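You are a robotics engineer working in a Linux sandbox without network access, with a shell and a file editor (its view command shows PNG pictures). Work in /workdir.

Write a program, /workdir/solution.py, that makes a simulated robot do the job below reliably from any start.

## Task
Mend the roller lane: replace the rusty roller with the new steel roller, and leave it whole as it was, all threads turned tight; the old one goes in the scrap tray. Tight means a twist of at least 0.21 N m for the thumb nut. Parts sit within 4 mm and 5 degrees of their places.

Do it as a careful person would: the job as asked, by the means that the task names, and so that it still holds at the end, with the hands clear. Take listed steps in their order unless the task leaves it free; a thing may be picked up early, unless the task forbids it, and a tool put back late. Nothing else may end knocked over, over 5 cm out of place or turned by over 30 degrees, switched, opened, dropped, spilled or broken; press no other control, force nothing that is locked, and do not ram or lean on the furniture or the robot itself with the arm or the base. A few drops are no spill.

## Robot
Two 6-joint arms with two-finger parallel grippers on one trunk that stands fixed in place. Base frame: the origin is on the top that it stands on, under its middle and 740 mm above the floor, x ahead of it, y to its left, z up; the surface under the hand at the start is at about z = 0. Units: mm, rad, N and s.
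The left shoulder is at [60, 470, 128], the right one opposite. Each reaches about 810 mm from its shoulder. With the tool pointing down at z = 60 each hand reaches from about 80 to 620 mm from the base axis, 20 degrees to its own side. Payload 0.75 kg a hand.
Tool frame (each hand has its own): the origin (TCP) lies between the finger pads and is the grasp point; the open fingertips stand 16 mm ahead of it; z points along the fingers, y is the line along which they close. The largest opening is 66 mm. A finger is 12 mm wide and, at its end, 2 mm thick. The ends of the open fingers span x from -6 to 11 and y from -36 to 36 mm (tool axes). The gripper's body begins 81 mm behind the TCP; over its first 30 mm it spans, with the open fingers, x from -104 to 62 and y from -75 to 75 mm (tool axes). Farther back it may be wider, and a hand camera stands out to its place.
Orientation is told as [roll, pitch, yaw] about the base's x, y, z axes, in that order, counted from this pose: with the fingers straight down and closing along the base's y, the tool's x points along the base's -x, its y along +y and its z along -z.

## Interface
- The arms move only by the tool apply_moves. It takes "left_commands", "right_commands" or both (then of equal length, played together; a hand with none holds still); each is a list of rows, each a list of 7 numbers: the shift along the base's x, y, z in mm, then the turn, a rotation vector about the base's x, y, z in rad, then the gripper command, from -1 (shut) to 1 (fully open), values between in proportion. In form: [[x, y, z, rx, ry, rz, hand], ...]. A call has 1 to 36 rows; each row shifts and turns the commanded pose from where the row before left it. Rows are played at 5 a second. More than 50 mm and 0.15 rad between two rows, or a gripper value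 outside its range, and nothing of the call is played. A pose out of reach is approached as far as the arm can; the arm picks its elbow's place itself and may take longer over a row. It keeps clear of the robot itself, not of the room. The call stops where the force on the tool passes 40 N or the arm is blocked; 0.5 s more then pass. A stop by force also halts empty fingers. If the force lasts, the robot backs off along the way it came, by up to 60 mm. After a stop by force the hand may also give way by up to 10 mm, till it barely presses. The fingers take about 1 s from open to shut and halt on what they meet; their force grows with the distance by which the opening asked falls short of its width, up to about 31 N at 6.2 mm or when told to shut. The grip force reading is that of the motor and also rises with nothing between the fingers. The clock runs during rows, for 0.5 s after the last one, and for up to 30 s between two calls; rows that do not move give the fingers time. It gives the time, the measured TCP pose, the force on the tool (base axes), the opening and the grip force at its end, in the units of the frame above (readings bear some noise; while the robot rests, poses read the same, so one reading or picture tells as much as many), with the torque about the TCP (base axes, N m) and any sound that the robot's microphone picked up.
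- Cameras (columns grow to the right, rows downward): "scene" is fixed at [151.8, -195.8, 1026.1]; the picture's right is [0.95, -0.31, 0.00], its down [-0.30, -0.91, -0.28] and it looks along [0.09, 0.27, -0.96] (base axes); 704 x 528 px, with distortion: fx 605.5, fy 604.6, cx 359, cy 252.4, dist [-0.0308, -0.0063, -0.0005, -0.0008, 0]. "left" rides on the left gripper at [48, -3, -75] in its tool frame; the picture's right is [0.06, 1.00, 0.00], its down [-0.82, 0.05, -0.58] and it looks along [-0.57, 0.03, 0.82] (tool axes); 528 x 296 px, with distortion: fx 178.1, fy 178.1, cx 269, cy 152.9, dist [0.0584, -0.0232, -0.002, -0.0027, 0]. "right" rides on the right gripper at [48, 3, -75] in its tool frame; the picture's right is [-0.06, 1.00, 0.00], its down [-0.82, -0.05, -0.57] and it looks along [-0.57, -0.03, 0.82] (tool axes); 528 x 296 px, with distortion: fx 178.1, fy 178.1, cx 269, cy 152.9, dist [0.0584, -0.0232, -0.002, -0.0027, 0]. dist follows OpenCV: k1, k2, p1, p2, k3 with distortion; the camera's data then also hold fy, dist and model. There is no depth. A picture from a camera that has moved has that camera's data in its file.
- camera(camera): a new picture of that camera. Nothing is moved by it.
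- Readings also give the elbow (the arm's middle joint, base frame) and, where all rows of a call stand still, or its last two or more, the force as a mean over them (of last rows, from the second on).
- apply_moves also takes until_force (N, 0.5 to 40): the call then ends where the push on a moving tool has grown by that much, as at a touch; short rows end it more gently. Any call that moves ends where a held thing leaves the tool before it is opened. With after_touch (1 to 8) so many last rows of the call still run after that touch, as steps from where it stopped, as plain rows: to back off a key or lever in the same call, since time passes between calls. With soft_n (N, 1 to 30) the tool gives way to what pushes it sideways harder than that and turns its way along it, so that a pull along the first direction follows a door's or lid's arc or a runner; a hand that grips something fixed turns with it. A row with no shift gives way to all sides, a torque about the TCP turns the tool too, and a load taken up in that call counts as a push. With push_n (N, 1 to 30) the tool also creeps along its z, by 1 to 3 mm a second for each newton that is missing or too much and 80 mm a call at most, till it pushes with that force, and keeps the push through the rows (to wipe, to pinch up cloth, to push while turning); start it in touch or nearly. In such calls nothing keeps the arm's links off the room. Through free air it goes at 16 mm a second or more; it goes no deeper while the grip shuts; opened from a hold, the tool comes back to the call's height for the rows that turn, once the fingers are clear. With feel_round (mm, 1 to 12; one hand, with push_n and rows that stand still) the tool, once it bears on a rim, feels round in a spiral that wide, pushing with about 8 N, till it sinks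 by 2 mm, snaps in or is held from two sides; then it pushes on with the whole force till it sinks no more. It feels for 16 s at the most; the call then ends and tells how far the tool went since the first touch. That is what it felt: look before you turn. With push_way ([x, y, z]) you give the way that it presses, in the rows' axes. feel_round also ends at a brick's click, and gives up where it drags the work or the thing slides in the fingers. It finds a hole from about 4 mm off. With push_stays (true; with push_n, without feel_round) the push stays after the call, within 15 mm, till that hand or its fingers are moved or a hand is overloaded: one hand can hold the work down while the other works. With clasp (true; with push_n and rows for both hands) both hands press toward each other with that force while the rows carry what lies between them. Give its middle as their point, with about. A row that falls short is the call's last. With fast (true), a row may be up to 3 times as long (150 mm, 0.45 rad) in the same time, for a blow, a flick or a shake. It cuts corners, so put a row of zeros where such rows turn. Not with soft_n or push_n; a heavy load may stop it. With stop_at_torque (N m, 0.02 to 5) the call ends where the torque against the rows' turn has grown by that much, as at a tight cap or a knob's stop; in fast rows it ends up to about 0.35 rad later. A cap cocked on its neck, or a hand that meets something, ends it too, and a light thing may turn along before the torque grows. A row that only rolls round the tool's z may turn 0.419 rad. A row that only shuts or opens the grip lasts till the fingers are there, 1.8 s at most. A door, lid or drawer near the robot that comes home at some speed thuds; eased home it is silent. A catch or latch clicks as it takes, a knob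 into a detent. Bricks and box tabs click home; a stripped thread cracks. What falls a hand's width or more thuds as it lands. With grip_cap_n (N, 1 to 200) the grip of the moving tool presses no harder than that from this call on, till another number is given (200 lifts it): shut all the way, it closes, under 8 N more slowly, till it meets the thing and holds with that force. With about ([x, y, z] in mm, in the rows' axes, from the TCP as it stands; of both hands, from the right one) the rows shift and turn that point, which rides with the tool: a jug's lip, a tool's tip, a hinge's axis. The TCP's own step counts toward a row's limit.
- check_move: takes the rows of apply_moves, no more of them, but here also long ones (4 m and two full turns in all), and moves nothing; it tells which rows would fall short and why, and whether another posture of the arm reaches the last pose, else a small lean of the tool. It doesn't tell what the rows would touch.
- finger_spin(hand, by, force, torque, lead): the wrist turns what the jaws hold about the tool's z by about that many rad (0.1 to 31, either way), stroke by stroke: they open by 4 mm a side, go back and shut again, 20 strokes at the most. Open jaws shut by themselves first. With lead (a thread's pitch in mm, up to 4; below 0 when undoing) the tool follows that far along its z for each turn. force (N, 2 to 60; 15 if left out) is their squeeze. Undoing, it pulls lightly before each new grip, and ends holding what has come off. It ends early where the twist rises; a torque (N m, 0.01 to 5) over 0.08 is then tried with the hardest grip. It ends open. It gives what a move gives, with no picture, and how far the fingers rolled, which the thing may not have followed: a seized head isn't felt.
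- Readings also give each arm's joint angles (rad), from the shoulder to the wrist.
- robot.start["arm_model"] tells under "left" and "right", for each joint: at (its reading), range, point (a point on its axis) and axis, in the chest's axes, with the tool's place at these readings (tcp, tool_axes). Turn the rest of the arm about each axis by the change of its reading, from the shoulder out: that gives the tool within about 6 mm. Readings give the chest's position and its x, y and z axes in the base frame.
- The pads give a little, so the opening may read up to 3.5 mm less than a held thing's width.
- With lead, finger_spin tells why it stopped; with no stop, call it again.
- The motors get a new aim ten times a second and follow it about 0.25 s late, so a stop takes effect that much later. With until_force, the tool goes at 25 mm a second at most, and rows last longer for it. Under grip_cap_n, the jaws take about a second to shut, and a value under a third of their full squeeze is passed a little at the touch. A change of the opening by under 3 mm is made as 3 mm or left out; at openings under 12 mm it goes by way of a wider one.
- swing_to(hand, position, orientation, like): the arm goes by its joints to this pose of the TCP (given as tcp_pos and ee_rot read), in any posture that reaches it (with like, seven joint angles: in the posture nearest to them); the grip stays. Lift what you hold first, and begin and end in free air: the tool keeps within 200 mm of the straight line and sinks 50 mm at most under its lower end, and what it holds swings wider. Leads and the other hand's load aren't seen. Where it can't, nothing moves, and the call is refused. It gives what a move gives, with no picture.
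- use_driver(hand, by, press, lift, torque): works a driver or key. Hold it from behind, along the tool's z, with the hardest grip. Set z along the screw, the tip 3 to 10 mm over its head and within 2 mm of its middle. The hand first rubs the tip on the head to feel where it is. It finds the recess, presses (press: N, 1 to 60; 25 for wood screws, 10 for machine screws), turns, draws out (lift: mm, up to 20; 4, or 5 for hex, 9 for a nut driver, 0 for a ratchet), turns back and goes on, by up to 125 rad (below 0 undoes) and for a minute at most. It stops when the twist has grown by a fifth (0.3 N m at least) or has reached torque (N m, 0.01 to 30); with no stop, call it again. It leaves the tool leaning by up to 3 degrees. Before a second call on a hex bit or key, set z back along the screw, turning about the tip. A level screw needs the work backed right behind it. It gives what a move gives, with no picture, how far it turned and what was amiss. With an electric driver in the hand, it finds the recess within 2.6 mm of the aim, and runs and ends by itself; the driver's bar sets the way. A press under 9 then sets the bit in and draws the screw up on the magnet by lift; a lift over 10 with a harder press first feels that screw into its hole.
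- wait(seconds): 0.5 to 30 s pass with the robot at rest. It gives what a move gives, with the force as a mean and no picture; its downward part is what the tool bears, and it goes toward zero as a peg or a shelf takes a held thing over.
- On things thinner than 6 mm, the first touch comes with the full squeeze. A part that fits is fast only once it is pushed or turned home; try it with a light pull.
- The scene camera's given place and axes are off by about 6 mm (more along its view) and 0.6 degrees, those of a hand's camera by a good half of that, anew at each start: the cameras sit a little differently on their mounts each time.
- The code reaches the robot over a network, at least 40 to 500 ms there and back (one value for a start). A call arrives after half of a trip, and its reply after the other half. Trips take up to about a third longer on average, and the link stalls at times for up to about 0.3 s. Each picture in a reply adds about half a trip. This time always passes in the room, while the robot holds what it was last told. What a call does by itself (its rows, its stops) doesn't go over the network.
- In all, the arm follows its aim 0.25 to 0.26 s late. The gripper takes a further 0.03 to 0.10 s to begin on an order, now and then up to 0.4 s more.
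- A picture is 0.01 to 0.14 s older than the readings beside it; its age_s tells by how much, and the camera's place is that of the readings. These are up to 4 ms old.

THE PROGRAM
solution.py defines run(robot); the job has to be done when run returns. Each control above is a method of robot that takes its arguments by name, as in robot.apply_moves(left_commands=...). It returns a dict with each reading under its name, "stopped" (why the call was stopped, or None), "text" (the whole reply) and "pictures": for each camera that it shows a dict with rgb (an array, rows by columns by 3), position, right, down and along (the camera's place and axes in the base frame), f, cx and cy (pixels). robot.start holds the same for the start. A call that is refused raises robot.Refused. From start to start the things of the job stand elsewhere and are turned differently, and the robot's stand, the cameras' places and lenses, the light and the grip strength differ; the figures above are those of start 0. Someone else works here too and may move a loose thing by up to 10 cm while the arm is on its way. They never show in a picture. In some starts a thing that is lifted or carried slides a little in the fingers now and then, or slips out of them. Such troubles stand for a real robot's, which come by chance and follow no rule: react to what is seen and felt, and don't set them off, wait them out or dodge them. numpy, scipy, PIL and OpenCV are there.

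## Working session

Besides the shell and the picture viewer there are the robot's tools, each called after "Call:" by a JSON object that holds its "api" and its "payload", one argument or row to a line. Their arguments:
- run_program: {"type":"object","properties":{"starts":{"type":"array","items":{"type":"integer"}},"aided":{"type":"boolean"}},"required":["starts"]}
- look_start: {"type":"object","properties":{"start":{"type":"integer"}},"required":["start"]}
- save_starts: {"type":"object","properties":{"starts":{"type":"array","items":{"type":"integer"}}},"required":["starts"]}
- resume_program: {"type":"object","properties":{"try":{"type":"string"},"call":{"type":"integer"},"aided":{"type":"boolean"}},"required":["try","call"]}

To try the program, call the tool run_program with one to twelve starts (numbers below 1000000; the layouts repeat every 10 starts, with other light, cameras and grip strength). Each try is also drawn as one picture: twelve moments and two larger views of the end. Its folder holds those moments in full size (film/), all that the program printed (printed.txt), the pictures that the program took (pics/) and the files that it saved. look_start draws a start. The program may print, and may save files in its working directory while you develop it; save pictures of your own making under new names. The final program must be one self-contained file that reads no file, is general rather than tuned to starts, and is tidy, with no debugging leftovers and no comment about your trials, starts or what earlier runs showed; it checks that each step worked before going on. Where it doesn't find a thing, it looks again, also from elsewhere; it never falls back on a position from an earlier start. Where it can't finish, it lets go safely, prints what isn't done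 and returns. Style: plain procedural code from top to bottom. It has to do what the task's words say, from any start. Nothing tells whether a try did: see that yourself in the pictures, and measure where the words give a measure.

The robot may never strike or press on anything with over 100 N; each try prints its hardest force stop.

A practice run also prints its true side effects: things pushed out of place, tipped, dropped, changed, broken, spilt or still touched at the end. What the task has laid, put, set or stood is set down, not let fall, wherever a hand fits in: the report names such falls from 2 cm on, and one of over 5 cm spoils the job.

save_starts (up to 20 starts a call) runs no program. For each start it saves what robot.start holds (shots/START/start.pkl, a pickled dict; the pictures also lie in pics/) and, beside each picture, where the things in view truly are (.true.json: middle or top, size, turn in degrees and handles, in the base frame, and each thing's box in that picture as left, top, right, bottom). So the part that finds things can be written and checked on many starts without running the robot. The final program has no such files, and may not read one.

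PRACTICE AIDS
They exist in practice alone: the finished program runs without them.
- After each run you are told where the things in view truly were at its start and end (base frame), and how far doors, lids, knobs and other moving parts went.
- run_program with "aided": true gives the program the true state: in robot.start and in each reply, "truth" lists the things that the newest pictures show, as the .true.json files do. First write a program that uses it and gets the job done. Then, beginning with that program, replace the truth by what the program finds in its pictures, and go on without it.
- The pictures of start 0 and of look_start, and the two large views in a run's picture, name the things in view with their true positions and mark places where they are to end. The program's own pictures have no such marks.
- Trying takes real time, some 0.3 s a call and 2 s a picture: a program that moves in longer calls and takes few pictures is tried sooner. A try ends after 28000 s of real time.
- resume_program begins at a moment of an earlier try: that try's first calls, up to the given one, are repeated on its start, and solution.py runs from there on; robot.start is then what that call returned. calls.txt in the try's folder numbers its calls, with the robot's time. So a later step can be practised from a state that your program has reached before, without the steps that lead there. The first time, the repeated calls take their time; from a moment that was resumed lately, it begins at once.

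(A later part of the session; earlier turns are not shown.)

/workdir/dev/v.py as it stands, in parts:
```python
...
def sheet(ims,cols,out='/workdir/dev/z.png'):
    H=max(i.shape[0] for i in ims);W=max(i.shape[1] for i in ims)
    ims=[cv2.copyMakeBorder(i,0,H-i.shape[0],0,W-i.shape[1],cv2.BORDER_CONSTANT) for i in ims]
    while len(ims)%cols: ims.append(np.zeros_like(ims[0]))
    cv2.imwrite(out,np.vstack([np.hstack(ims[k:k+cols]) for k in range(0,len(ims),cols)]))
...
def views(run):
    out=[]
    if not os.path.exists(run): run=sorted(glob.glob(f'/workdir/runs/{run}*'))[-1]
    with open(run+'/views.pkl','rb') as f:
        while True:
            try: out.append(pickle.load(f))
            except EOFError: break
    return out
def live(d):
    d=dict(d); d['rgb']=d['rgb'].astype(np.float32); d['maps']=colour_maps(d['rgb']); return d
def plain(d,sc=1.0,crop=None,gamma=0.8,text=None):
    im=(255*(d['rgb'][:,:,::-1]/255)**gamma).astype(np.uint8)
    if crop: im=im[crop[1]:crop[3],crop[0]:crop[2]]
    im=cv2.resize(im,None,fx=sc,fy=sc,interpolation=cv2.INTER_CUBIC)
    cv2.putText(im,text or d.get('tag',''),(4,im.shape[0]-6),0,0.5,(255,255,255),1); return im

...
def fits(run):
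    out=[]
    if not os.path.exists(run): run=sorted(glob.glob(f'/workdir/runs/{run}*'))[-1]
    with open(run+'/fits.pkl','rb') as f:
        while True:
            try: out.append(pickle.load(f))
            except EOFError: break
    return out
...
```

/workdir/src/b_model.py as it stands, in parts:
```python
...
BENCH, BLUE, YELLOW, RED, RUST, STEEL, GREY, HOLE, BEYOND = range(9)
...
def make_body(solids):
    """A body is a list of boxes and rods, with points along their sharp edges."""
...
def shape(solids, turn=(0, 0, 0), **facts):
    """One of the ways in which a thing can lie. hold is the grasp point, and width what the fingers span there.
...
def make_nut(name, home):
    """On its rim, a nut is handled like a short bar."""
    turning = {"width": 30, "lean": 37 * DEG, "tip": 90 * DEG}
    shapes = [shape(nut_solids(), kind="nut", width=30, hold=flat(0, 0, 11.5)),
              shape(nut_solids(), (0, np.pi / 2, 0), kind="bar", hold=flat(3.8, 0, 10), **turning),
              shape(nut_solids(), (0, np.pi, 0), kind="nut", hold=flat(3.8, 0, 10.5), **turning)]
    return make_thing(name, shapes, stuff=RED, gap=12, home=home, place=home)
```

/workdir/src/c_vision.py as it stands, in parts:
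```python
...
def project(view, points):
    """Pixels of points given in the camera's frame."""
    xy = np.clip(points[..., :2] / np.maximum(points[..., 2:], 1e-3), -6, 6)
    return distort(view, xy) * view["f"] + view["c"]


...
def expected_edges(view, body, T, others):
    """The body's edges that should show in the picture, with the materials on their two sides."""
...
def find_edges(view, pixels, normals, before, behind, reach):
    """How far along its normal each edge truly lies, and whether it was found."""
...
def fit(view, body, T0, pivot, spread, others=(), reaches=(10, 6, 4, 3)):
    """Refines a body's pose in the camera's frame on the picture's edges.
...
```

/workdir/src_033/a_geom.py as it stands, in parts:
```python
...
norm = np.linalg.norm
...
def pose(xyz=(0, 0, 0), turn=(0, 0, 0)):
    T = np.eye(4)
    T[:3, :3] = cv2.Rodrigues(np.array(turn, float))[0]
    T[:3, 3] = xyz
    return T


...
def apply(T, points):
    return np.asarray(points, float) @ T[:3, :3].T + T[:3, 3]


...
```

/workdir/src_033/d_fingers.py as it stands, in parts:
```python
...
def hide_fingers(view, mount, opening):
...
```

View /workdir/dev/z.png

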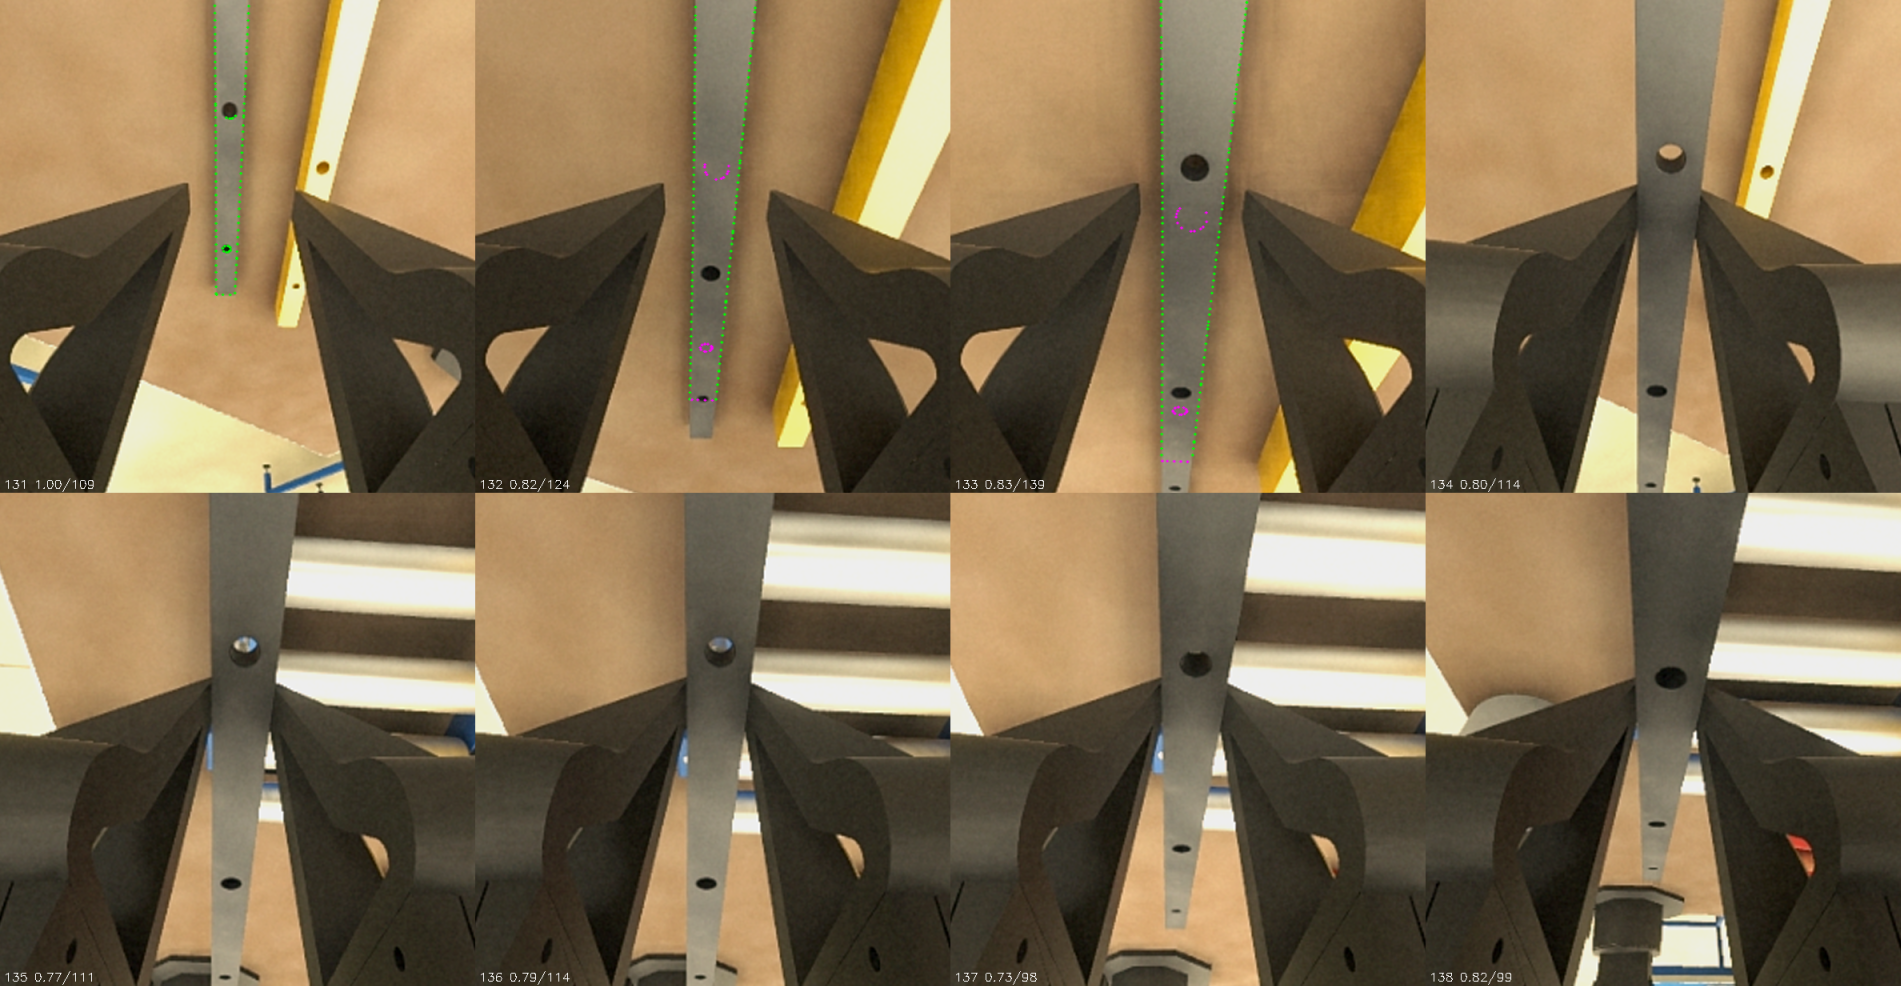

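```bash
cd /workdir; awk '/^screw_on near/{f=1} f' runs/034_start129/log.txt | grep -vE "settle|-> True|locate lane ok|grip 0|offset_seen left|^ *(inspect|find_again|views_round)" | cut -c1-170 | awk '/roll -0.05/{n++; if(n%12!=1) next} {print}' | sed -n '1,100p'
```

```text
screw_on near thumb nut [c1420]
  take left near thumb nut [c1420]
    pick_up left near thumb nut [c1420]
      approach left near thumb nut [c1420]
        v260 locate near thumb nut ok 0.82/45 at [332.6  35.4 151.9 -58. ] corr [ 0.7 -0.  -0.3 -0.3  0.2 -0.1] thing [-0.3  0.4  0.   0. ]
        v261 locate near thumb nut ok 0.54/44 at [330.2  38.4  51.6 -58.4] corr [-0.1  0.1 -0.3  0.   0.  -0. ] thing [ 0.5 -0.6  0.  -0. ]
        v262 locate near thumb nut ok 0.46/48 at [331.6  35.2  20.9 -58. ] corr [ 0.  -0.  -0.5  0.   0.  -0. ] thing [ 0.1  0.1  0.  -0. ]
      lift left near thumb nut [c1431]
        v263 hold ok 0.61/55 [ 0.7  0.  -1.1  0.  -0.  -0. ]
  seat left 8.0 [c1434]
    v264 hold ok 0.64/54 [ 2.5  0.1 -1.   0.1  1.5 -0. ]
    v265 hold ok 0.72/59 [ 2.6  0.1 -1.2  0.1  2.5 -0. ]
    lower 7.0(0.2,0.3):8 6.9(0.4,0.3):11
    work_down left [318.5 428.9 106.4 171.1] 8.0 [c1445]
      lower 20.7(0.6,0.6):3 20.5(0.6,0.6):16
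      wiggle left [318.5 428.9 106.4 171.1] 0.8 [c1447]
      lower 21.0(0.8,0.9):-1 20.8(1.0,1.1):14
      wiggle left [318.5 428.9 106.4 171.1] 1.6 [c1450]
      lower 21.0(0.4,1.1):0 20.9(1.3,0.8):14
      wiggle left [318.5 428.9 106.4 171.1] 2.4 [c1453]
      lower 12.6(-1.7,0.9):5 10.4(-2.2,1.0):5 8.3(-2.2,1.1):4 7.2(-2.3,1.4):9 6.6(-2.1,1.3):15
  roll -2.76 got -2.75 shift [ 0.1 -0.2 -0.9] tilt [ 0.1 -0.3] F=[-2.7, 0.1, 9.8] T=[-0.17, 0.23, 0.23] o=29.2 g=33.1 
  screw_down left near thumb nut [c1460]
    roll 5.38 got 5.38 shift [1.1 0.7 1.4] tilt [0.4 0. ] F=[3.2, -0.3, -2.2] T=[-0.02, 0.15, -0.04] o=42.0 g=0.1 
     -> [ 0.02  0.1  -5.96]
    roll -5.39 got -5.39 shift [ 1.5  1.2 -0.1] tilt [ 0.2 -0.1] F=[-1.3, 1.2, 1.1] T=[0.09, 0.09, 0.03] o=29.4 g=32.5 {'stop_at_torque': 0.12}
    roll 5.39 got 5.38 shift [0.9 0.2 1.5] tilt [ 0.4 -0.1] F=[2.0, 0.5, -1.5] T=[-0.02, 0.12, -0.07] o=42.4 g=0.1 
     -> [-0.13  0.05 -4.98]
    roll -5.4 got -5.38 shift [-0.2  1.8  0.5] tilt [0.3 0.1] F=[3.7, -0.4, -0.1] T=[0.04, -0.05, 0.05] o=30.0 g=33.1 {'stop_at_torque': 0.12}
    roll 5.38 got 5.37 shift [0.7 1.3 3.1] tilt [0.6 0. ] F=[1.3, -0.7, -1.6] T=[0.03, 0.08, -0.09] o=42.0 g=0.0 
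     -> [-0.15 -0.04 -2.79]
    roll -5.42 got -5.42 shift [-0.3  0.3  0.2] tilt [-0.3  0.2] F=[2.6, -0.3, 1.5] T=[0.1, 0.08, 0.07] o=29.2 g=32.8 {'stop_at_torque': 0.12}
    roll 5.4 got 5.39 shift [ 1.2 -0.8  2.5] tilt [ 0.3 -0.1] F=[2.6, 1.0, -1.8] T=[-0.06, -0.04, -0.08] o=42.2 g=0.0 
    TROUBLE offset_seen the near thumb nut does not show in its place
  TROUBLE screw_down the near thumb nut does not show in its place
TROUBLE screw_on the near thumb nut does not show in its place
CHECKPOINT 1499 put_right near thumb nut t 2417.5 cpu 84
put_right near thumb nut [c1499]
  find_fallen near thumb nut [c1499]
        v270 search lane [ 390.2  385.7    0.  -118.6] 0.45 was [ 390.2  385.7    0.  -120.6] 0.6s
    match 5 [317. 430.  92.   0.   0. 151.] 0.74
    match 9 [316. 430.  92.   0.   0. 154.] 0.81
    v279 recognise True lie 0 [316. 429.  90.  -2.  -1. 156.] TRUE None
      shares {0: 0.79, 1: 0.54, 2: 0.72}
screw_on near thumb nut [c1521]
  approach left near thumb nut [c1521]
  screw_down left near thumb nut [c1528]
    roll 2.66 got 2.65 shift [ 1.4 -0.4  2.5] tilt [ 0.3 -0. ] F=[3.5, 0.2, -1.6] T=[-0.02, 0.06, -0.06] o=42.0 g=0.0 
     -> [-0.    0.02 -3.52]
    roll -5.39 got -5.39 shift [0.3 1.4 0.2] tilt [-0.  -0.1] F=[0.5, 0.1, 1.2] T=[-0.03, 0.11, 0.13] o=29.4 g=33.1 {'stop_at_torque': 0.12}
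    roll 5.39 got 5.38 shift [ 0.6 -0.4  2.6] tilt [ 0.4 -0.2] F=[1.1, -1.0, -1.6] T=[0.07, -0.02, -0.06] o=42.4 g=0.1 
     -> [-0.21  0.02  1.25]
    roll -5.4 got -5.39 shift [0.6 2.  0.1] tilt [-0.1  0.2] F=[-3.1, 2.5, 1.9] T=[-0.02, -0.03, 0.11] o=29.8 g=33.2 {'stop_at_torque': 0.12}
    roll 5.39 got 5.39 shift [2.  0.  1.8] tilt [ 0.7 -0.1] F=[2.9, -0.4, -1.0] T=[-0.11, -0.1, -0.04] o=41.8 g=0.1 
     -> [-0.03  0.02 -3.36]
    roll -5.4 got -5.39 shift [ 0.6  0.8 -0. ] tilt [-0.4 -0.1] F=[2.4, 0.6, 3.1] T=[0.08, 0.1, 0.06] o=29.6 g=33.4 {'stop_at_torque': 0.12}
    roll 5.38 got 5.37 shift [ 1.4 -0.3  1.3] tilt [ 0.3 -0.1] F=[-0.4, 0.4, -2.1] T=[0.02, -0.05, -0.09] o=41.6 g=0.0 
     -> [-0.11  0.02 -3.51]
    roll -5.38 got -5.37 shift [-0.1  1.9  0.2] tilt [0.1 0.4] F=[1.5, 3.2, -2.5] T=[0.05, -0.03, 0.09] o=29.2 g=32.9 {'stop_at_torque': 0.12}
    roll 5.39 got 5.38 shift [ 1.7 -0.8  2.2] tilt [ 0.3 -0.1] F=[1.2, 0.6, -1.7] T=[0.04, -0.07, -0.09] o=42.0 g=0.1 
     -> [-0.09  0.02 -3.17]
    roll -5.38 got -5.36 shift [0.4 0.9 0.1] tilt [0.4 0.1] F=[1.7, -0.7, 2.0] T=[-0.04, 0.07, 0.11] o=29.6 g=33.1 {'stop_at_torque': 0.12}
    roll 5.38 got 5.37 shift [ 0.6 -0.1  2.7] tilt [ 0.5 -0.2] F=[2.4, 0.0, -1.6] T=[0.05, 0.0, -0.09] o=41.6 g=0.0 
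     -> [-0.15  0.02  1.04]
    roll -5.4 got -5.39 shift [ 0.5  0.1 -0. ] tilt [0.3 0. ] F=[-2.5, 0.2, 2.7] T=[0.0, -0.06, 0.07] o=30.0 g=32.7 {'stop_at_torque': 0.12}
    roll 5.39 got 5.39 shift [ 2.4 -0.7  2.6] tilt [0.7 0.1] F=[4.3, 0.1, -1.1] T=[-0.03, 0.1, -0.03] o=42.0 g=0.1 
     -> [-0.03  0.03 -3.5 ]
    roll -5.38 got -5.38 shift [1.2 2.2 0.2] tilt [-0.2  0.1] F=[-1.1, -0.4, 2.6] T=[0.01, 0.12, 0.08] o=29.4 g=33.2 {'stop_at_torque': 0.12}
    roll 5.41 got 5.39 shift [0.7 0.6 2.4] tilt [ 0.5 -0.2] F=[2.7, -1.0, -2.9] T=[0.03, -0.1, -0.07] o=42.4 g=0.1 
     -> [-0.11  0.   -2.69]
    roll -5.4 got -5.39 shift [-0.6  1.  -0.1] tilt [-0.3  0.1] F=[0.0, 1.7, 3.1] T=[0.06, 0.11, 0.09] o=29.2 g=33.1 {'stop_at_torque': 0.12}
    roll 5.4 got 5.39 shift [ 1.7 -1.4  2.1] tilt [0.8 0.1] F=[2.1, -0.1, -1.5] T=[-0.09, 0.0, -0.03] o=42.2 g=0.1 
     -> [-0.02  0.01 -3.34]
    roll -5.39 got -5.39 shift [-0.3  0.2 -0.1] tilt [-0.2  0. ] F=[1.4, -0.7, 1.5] T=[-0.06, -0.11, 0.1] o=29.8 g=33.2 {'stop_at_torque': 0.12}
    roll 5.39 got 5.39 shift [ 0.4 -0.3  2.9] tilt [ 0.3 -0.1] F=[-0.9, 1.0, -2.4] T=[-0.06, -0.04, -0.06] o=41.8 g=0.1 
     -> [-0.06  0.02  1.46]
    roll -5.4 got -5.4 shift [1.7 1.  0.6] tilt [-0.2 -0. ] F=[-4.6, 1.0, -1.0] T=[0.01, 0.01, 0.06] o=29.8 g=33.0 {'stop_at_torque': 0.12}
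    roll 5.39 got 5.38 shift [0.9 0.5 2.1] tilt [ 0.5 -0.1] F=[-3.0, 0.8, -3.1] T=[-0.04, -0.11, -0.06] o=41.8 g=0.0 
     -> [-0.13  0.04 -4.65]
    roll -5.4 got -5.39 shift [0.1 2.1 0.3] tilt [0.4 0.3] F=[3.3, 1.0, -0.2] T=[0.1, 0.05, 0.12] o=29.2 g=33.0 {'stop_at_torque': 0.12}
    roll 5.38 got 5.36 shift [ 2.7 -0.5  4.3] tilt [ 0.6 -0.2] F=[4.0, -0.8, -2.4] T=[0.07, -0.09, -0.1] o=42.0 g=0.1 
     -> [-0.11  0.01  1.49]
    roll -5.39 got -5.37 shift [-0.1  0.5 -0.1] tilt [-0.2  0.3] F=[-0.6, 1.2, 2.5] T=[0.06, 0.09, 0.05] o=29.4 g=32.7 {'stop_at_torque': 0.12}
    roll 5.38 got 5.36 shift [ 1.4 -0.5  2.4] tilt [ 0.5 -0.2] F=[4.9, -0.8, -1.7] T=[0.05, 0.07, -0.07] o=42.4 g=0.0 
     -> [-0.02  0.06 -4.12]
    roll -5.36 got -5.36 shift [0.1 0.9 0.1] tilt [-0.1  0.1] F=[-1.1, -0.2, 0.5] T=[0.05, -0.1, 0.04] o=30.0 g=33.0 {'stop_at_torque': 0.12}
    roll 5.4 got 5.39 shift [2.  0.4 3.3] tilt [0.7 0. ] F=[0.1, 0.6, -2.1] T=[-0.07, -0.12, -0.07] o=42.0 g=0.1 
     -> [0.08 0.04 1.19]
    roll -5.41 got -5.42 shift [0.3 1.9 0.4] tilt [-0.2  0.2] F=[-0.9, 1.0, -0.7] T=[0.1, -0.16, 0.04] o=29.6 g=33.2 {'stop_at_torque': 0.12}
    roll 5.41 got 5.4 shift [1.6 0.2 3. ] tilt [ 0.6 -0.1] F=[6.2, -0.6, -0.1] T=[-0.03, 0.1, 0.0] o=41.6 g=0.2 
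     -> [-0.15  0.03 -4.04]
    roll -5.38 got -5.37 shift [ 0.7  0.6 -0. ] tilt [0.2 0.1] F=[-1.3, 0.3, 0.6] T=[0.02, -0.04, 0.08] o=29.2 g=32.9 {'stop_at_torque': 0.12}
    roll 5.38 got 5.37 shift [ 2.1 -0.2  1.8] tilt [ 0.7 -0.3] F=[1.2, 0.3, -0.7] T=[-0.08, 0.04, -0.08] o=42.2 g=0.0 
     -> [-0.22  0.01  0.04]
    roll -5.39 got -5.37 shift [0.2 1.4 0.3] tilt [-0.1  0.5] F=[2.6, 3.0, 2.1] T=[0.11, 0.07, 0.08] o=29.6 g=32.8 {'stop_at_torque': 0.12}
    roll 5.37 got 5.35 shift [ 2.4 -1.1  2.6] tilt [ 0.8 -0.4] F=[2.9, 1.2, -1.4] T=[0.01, -0.01, -0.06] o=41.8 g=0.0 
     -> [-0.08  0.04 -3.8 ]
    roll -5.38 got -5.38 shift [0.4 1.5 0.9] tilt [-0.1  0.2] F=[-1.3, 1.3, -0.1] T=[0.08, -0.12, 0.04] o=30.0 g=32.5 {'stop_at_torque': 0.12}
    roll 5.41 got 5.4 shift [ 2.  -0.2  2.6] tilt [ 0.7 -0.3] F=[4.5, 0.5, -0.3] T=[-0.06, 0.04, -0.04] o=42.0 g=0.0 
     -> [-0.16  0.02 -4.02]
```

```bash
cd /workdir; grep -nE "recognise|shares|turn_over|set_down|DROP|^[a-z_]+ .*thumb" runs/034_start129/log.txt | awk -F: '$1<470' | cut -c1-130 | sed -n '4,50p'; cat > dev/t1.py <<'EOF'
exec(open('/workdir/dev/v.py').read())
V=views('034_start129'); F=fits('034_start129')
sheet([plain(V[n],3,(205,70,335,200)) for n in (261,262,263,265,266,268,269,283)],4)
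EOF
python3 dev/t1.py
```

```text
148:    set_down left [510. 590.   6. -30.] [c209]
151:      DROP far keeper bar [520.3, 588.9, 61.6] opening 0.0
152:    TROUBLE set_down the far keeper bar slipped out of the fingers
176:    v48 recognise True lie 0 [511. 587.   6.  -2.   0. -29.] TRUE None
177:      shares {0: 0.95, 1: 0.95}
179:    v49 recognise True lie 0 [511. 588.   6.  -2.  -0. -29.] TRUE None
180:      shares {0: 0.78, 1: 0.0}
181:    v50 recognise True lie 0 [511. 587.   7.  -0.  -0. -29.] TRUE None
182:      shares {0: 0.93, 1: 0.0}
190:    set_down left [510. 590.   6. -30.] [c261]
196:lay_aside near thumb nut [c284]
273:    set_down left [270.   20.    8.2   0. ] [c391]
275:      DROP near thumb nut [345.5, 119.5, 147.6] opening 0.0
276:    TROUBLE set_down the near thumb nut slipped out of the fingers
281:put_right near thumb nut [c394]
300:    v76 recognise True lie 2 [324. 191.   9.   0.   2. -37.] TRUE None
301:      shares {0: 0.53, 1: 0.47, 2: 0.55}
303:    v77 recognise True lie 2 [324. 191.   9.  -0.   2. -37.] TRUE None
304:      shares {0: 0.42, 2: 0.47}
305:    v78 recognise True lie 2 [324. 191.   9.  -0.   1. -37.] TRUE None
306:      shares {0: 0.54, 2: 0.71}
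312:put_right near thumb nut [c434]
331:    v88 recognise True lie 2 [324. 190.   8.  -5.   2.  46.] TRUE None
332:      shares {0: 0.56, 1: 0.4, 2: 0.61}
334:    v89 recognise True lie 0 [326. 191.   6.  -6.   2.  46.] TRUE None
335:      shares {0: 0.41, 2: 0.37}
336:    v90 recognise True lie 2 [325. 190.   8.  -6.   1.  46.] TRUE None
337:      shares {0: 0.57, 2: 0.63}
348:put_right near thumb nut [c480]
367:    v100 recognise True lie 2 [315. 195.   8.  -4.   2. -48.] TRUE None
368:      shares {0: 0.58, 1: 0.5, 2: 0.6}
370:    v101 recognise True lie 2 [316. 195.   9.  -3.   2. -48.] TRUE None
371:      shares {0: 0.37, 2: 0.49}
372:    v102 recognise True lie 2 [317. 195.   8.  -2.   1. -48.] TRUE None
373:      shares {0: 0.53, 2: 0.75}
379:  CHECKPOINT 527 turn_over t 914.4 cpu 42
380:  turn_over left [c527]
383:    set_down left [ 209.8   35.     8.2 -161. ] [c527]
388:      v106 recognise True lie 0 [211.  36.   5.  -2.   0. -69.] TRUE None
389:        shares {0: 0.54, 2: 0.3}
390:      v107 recognise True lie 0 [211.  36.   4.  -7.   1. -70.] TRUE None
391:        shares {0: 0.68, 2: 0.61}
399:    set_down left [330.   30.    8.2   0. ] [c579]
403:lay_aside near thumb nut [c596]
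418:    set_down left [ 290.  620.   13. -110.] [c611]
436:    set_down left [110. 160.   6.  90.] [c642]
437:      DROP near keeper bar [278.0, 276.2, 151.4] opening 0.0
```

View /workdir/dev/z.png

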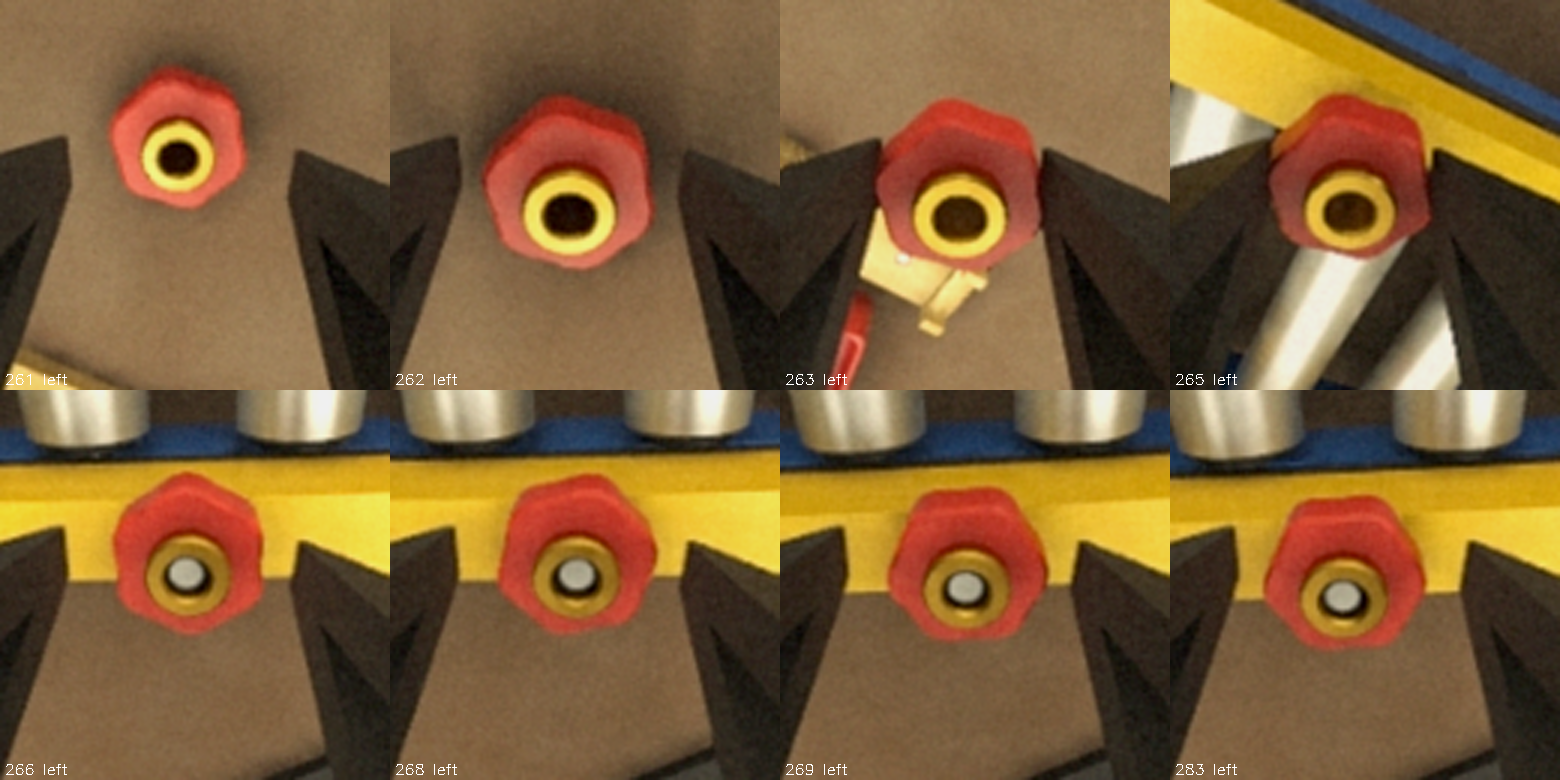

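```bash
cd /workdir; for d in runs/025* runs/026* runs/033* runs/034*; do awk '/DROP/{drop=1} /^TROUBLE .*slipped/{ $1=$2=$3=""; print (drop?"injected":"natural"), $0; drop=0}' $d/log.txt; done | sed 's/far //;s/near //' | sort | uniq -c
cat > dev/cross.py <<'EOF'
import sys
exec(open('/workdir/dev/v.py').read())
out=[]
def kind(sol):
    if len(sol)>20: return 'lane'
    if len(sol)==5: return 'tray'
    if len(sol)==2: return 'rusty' if sol[0][3]==RUST else 'roller'
    if len(sol)==3: return 'nut'
    return 'rail' if sol[0][3]==YELLOW else 'keeper'
for run in sys.argv[2:]:
    V=views(run); cache={}
    for n,sol,T0,piv,spread,others,reaches,r in fits(run):
        k=kind(sol)
        if k in('lane','nut') or n is None or r['share']<0.3: continue
        if n not in cache: cache={n:live(V[n])}
        v=cache[n]
        held=len(np.shape(spread))==1 and spread[1]==0.7
        seated=len(np.shape(spread))==1 and not held
        if held or 'tool' in v and False:
            v=dict(v); hide_fingers(v,v['mount'],32 if k in('roller','rusty') else 18)
        oth=[(make_body(s),T) for s,T in others]
        pts,px,nm,a,c=expected_edges(v,make_body(sol),r['T'],oth)
        if len(pts)<8: continue
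        off,ok=find_edges(v,px,nm,a,c,3)
        good=ok&(np.abs(off)<1.2)
        slide=np.abs(((project(v,apply(r['T'],pts+[5,0,0]))-px)*nm).sum(1))>1
        use='held' if held else 'seated' if seated else 'fallen' if np.allclose(piv,T0) else 'look'
        out.append((run,n,k,use,r['share'],int(slide.sum()),int(good[slide].sum()),float(norm(r['T'][:3,3]))))
pickle.dump(out,open(sys.argv[1],'wb'))
EOF
python3 dev/cross.py /tmp/c1.pkl runs/033_start11* > /tmp/a.txt 2>&1 & python3 dev/cross.py /tmp/c2.pkl runs/034_start12* > /tmp/b.txt 2>&1; wait; tail -3 /tmp/a.txt /tmp/b.txt
cat > dev/cross2.py <<'EOF'
import pickle,numpy as np,collections
R=pickle.load(open('/tmp/c1.pkl','rb'))+pickle.load(open('/tmp/c2.pkl','rb'))
G=collections.defaultdict(list)
for r in R: G[r[2],r[3]].append(r)
for k,v in sorted(G.items()):
    if k[1]=='fallen': continue
    n=np.array([r[5] for r in v]); g=np.array([r[6] for r in v]); s=g/np.maximum(n,1)
    print(k,len(v),'n',np.percentile(n,[0,10,50]),'share',np.percentile(s,[0,2,10,50]).round(2),[(r[0][-3:],r[1],r[6],r[5]) for r in sorted(v,key=lambda r:r[6]/max(r[5],1))[:6]])
EOF
python3 dev/cross2.py
```

```text
      6 injected    guide rail slipped out of the fingers
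     12 injected    keeper bar slipped out of the fingers
      2 injected    new roller slipped out of the fingers
      5 injected    rusty roller slipped out of the fingers
      9 injected    thumb nut slipped out of the fingers
      6 natural    guide rail slipped out of the fingers
      3 natural    keeper bar slipped out of the fingers
      1 natural    thumb nut slipped out of the fingers
('keeper', 'held') 215 n [18. 25. 28.] share [0.   0.33 0.81 0.91] [('120', 134, 0, 31), ('120', 135, 0, 28), ('120', 137, 0, 27), ('120', 136, 2, 27), ('120', 138, 7, 25), ('120', 139, 8, 18)]
('keeper', 'look') 171 n [10. 14. 24.] share [0.   0.93 1.   1.  ] [('120', 132, 0, 24), ('120', 133, 0, 26), ('120', 117, 12, 13), ('112', 64, 25, 27), ('110', 108, 14, 15), ('115', 64, 22, 23)]
('keeper', 'seated') 37 n [19. 20. 23.] share [0.32 0.33 0.42 0.61] [('112', 115, 6, 19), ('117', 100, 7, 21), ('119', 108, 7, 21), ('127', 127, 10, 25), ('113', 109, 9, 21), ('117', 114, 11, 25)]
('rail', 'held') 198 n [27. 30. 33.] share [0.83 0.84 0.91 1.  ] [('122', 142, 29, 35), ('127', 163, 29, 35), ('127', 31, 30, 36), ('122', 63, 31, 37), ('128', 112, 26, 31), ('120', 61, 27, 32)]
('rail', 'look') 160 n [17. 20. 30.] share [0.81 0.9  0.97 1.  ] [('115', 32, 22, 27), ('128', 111, 25, 30), ('115', 96, 24, 28), ('115', 58, 25, 28), ('113', 32, 29, 32), ('116', 118, 29, 32)]
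('rail', 'seated') 37 n [11. 13. 16.] share [0.67 0.68 0.8  0.94] [('116', 125, 8, 12), ('122', 113, 11, 16), ('120', 130, 10, 14), ('110', 107, 15, 19), ('114', 103, 12, 15), ('117', 107, 16, 20)]
('roller', 'held') 84 n [ 0. 15. 17.] share [0.   0.   0.25 0.8 ] [('110', 90, 0, 16), ('110', 91, 0, 15), ('122', 90, 0, 0), ('122', 98, 0, 17), ('127', 118, 0, 15), ('112', 92, 2, 17)]
('roller', 'look') 148 n [10. 13. 17.] share [0.33 0.53 0.68 0.88] [('118', 12, 9, 27), ('127', 113, 6, 12), ('114', 82, 8, 15), ('128', 81, 8, 15), ('125', 127, 8, 14), ('115', 80, 6, 10)]
('roller', 'seated') 19 n [14. 15. 16.] share [0.75 0.76 0.8  0.86] [('115', 87, 12, 16), ('122', 99, 14, 18), ('126', 106, 12, 15), ('120', 116, 13, 16), ('129', 178, 13, 16), ('112', 94, 14, 17)]
('rusty', 'held') 101 n [ 9. 14. 16.] share [0.31 0.44 0.67 0.95] [('124', 104, 5, 16), ('120', 79, 6, 18), ('114', 71, 7, 16), ('110', 69, 8, 18), ('119', 84, 8, 18), ('126', 82, 8, 14)]
('rusty', 'look') 118 n [13. 15. 19.] share [0.69 0.77 0.84 0.94] [('119', 78, 22, 32), ('119', 85, 14, 19), ('119', 79, 13, 17), ('128', 71, 24, 31), ('114', 80, 17, 21), ('118', 72, 13, 16)]
('tray', 'look') 98 n [13.  20.7 35. ] share [0.38 0.42 0.62 0.82] [('121', 9, 8, 21), ('110', 10, 14, 36), ('110', 9, 8, 19), ('121', 10, 15, 35), ('124', 9, 10, 20), ('119', 10, 20, 37)]tail: option used in invalid context -- 3
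```

```bash
cd /workdir; cat > dev/inv.py <<'EOF'
import sys
exec(open('/workdir/dev/v.py').read())
nut=make_nut('n',None)
for run in sys.argv[1:]:
    V=views(run); row=[]
    for n,sol,T0,piv,spread,others,reaches,r in fits(run):
        if len(sol)!=3 or n is None or not(len(np.shape(spread))==1 and spread[1]==0.7) or sol[0][0]!=2: continue
        v=live(V[n]); hide_fingers(v,v['mount'],30); oth=[(make_body(s),T) for s,T in others]
        believed=0 if sol[0][1][2]>0 else 2
        res=[]
        for lie in (0,2):
            body=nut['shapes'][lie]['body']
            T=r['T']@pose((0,0,sol[0][1][2]-body['solids'][0][1][2]))
            f=fit(v,body,T,piv,spread,oth); res.append(f['share'])
        row.append(f"{n}{'*' if believed else ''}:{res[0]:.2f}/{res[1]:.2f}" if (res[0]-res[1]<0.2 or believed) else '.')
    print(run[-12:],' '.join(row))
EOF
python3 dev/inv.py runs/034_start12* > /tmp/a.txt 2>&1 & python3 dev/inv.py runs/033_start11* $(ls -d runs/02[7-9]* runs/030* | while read d; do [ -f $d/fits.pkl ] && echo $d; done) > /tmp/b.txt 2>&1; wait; cat /tmp/a.txt /tmp/b.txt
```

```text
034_start120 . . . .
034_start121 . . . . . . . . . .
034_start122 . . . . . . . . . . . .
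034_start123 .
034_start124 . . . . . . . . . . .
034_start125 . . . 63*:0.45/0.62 64*:0.42/0.49 68:0.82/0.64 69:0.83/0.69 70:0.89/0.69 . . . . . .
034_start126 . . . . . . . . . . . . . .
034_start127 . . . . . . . . . .
034_start128 . . . . . . . . . . . .
034_start129 . . . 103*:0.44/0.85 104*:0.41/0.82 108:0.80/0.81 109:0.78/0.79 . . . 263:0.65/0.77 264:0.66/0.61 265:0.65/0.67
033_start110 . . . . . . . . . . .
033_start111 . . . . . . . . . .
033_start112 . . . . . . . . . .
033_start113 . . . . . . . . . . . .
033_start114 . . . . . . . . . .
033_start115 . . . . . . . . . . . .
033_start116 . . . . . . . . . .
033_start117 . . . . . . . . . .
033_start118 . . . . . . . . . .
033_start119 . . . . . . . . . .
/027_start33 
/028_start33 
/029_start33 
/030_start33 . 36*:0.58/0.79 37*:0.37/0.87 41*:0.59/0.92 . . . 91:0.50/0.72 92:0.51/0.69 101:0.58/0.87 114*:0.53/0.80 115*:0.39/0.81 119*:0.53/0.74 . . . . . . 206*:0.36/0.85 207*:0.39/0.80 211*:0.49/0.68 242*:0.45/0.81 243*:0.49/0.79 247*:0.51/0.84 . .
```

```bash
cd /workdir; cat > dev/t1.py <<'EOF'
exec(open('/workdir/dev/v.py').read())
V=views('034_start129'); W=views('034_start125'); X=views('030_start33')
c=(205,70,335,200)
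sheet([plain(V[n],2,c) for n in (101,102,103,106,107,108)]+[plain(W[n],2,c) for n in (61,62,63,66,67,68)]+[plain(X[n],2,c) for n in (39,40,41,89,90,91)],6)
EOF
python3 dev/t1.py; grep -E "recognise|shares|turn_over" runs/034_start125/log.txt | head -16 | cut -c1-100
```

```text
    v60 recognise True lie 0 [104.  83.   7.   4.  -6. -63.] TRUE None
      shares {0: 0.68, 1: 0.57, 2: 0.64}
    v61 recognise True lie 2 [105.  82.   7.   3.  -6. -63.] TRUE None
      shares {0: 0.29, 2: 0.48}
    v62 recognise True lie 2 [105.  82.   9.   5. -11. -64.] TRUE None
      shares {0: 0.54, 2: 0.63}
  CHECKPOINT 362 turn_over t 587.3 cpu 28
  turn_over left [c362]
      v66 recognise True lie 0 [478. 477.   8.  -0.  -0.   1.] TRUE None
        shares {0: 0.76, 2: 0.48}
      v67 recognise True lie 0 [478. 477.   8.  -0.  -0.   1.] TRUE None
        shares {0: 0.69, 2: 0.58}
    v85 recognise True lie 0 [381. 523.  13.  -1.  -0. -87.] TRUE None
      shares {0: 0.94, 1: 0.82}
    v86 recognise True lie 0 [382. 524.  13.  -2.  -0. -87.] TRUE None
      shares {0: 0.69, 1: 0.4}
```

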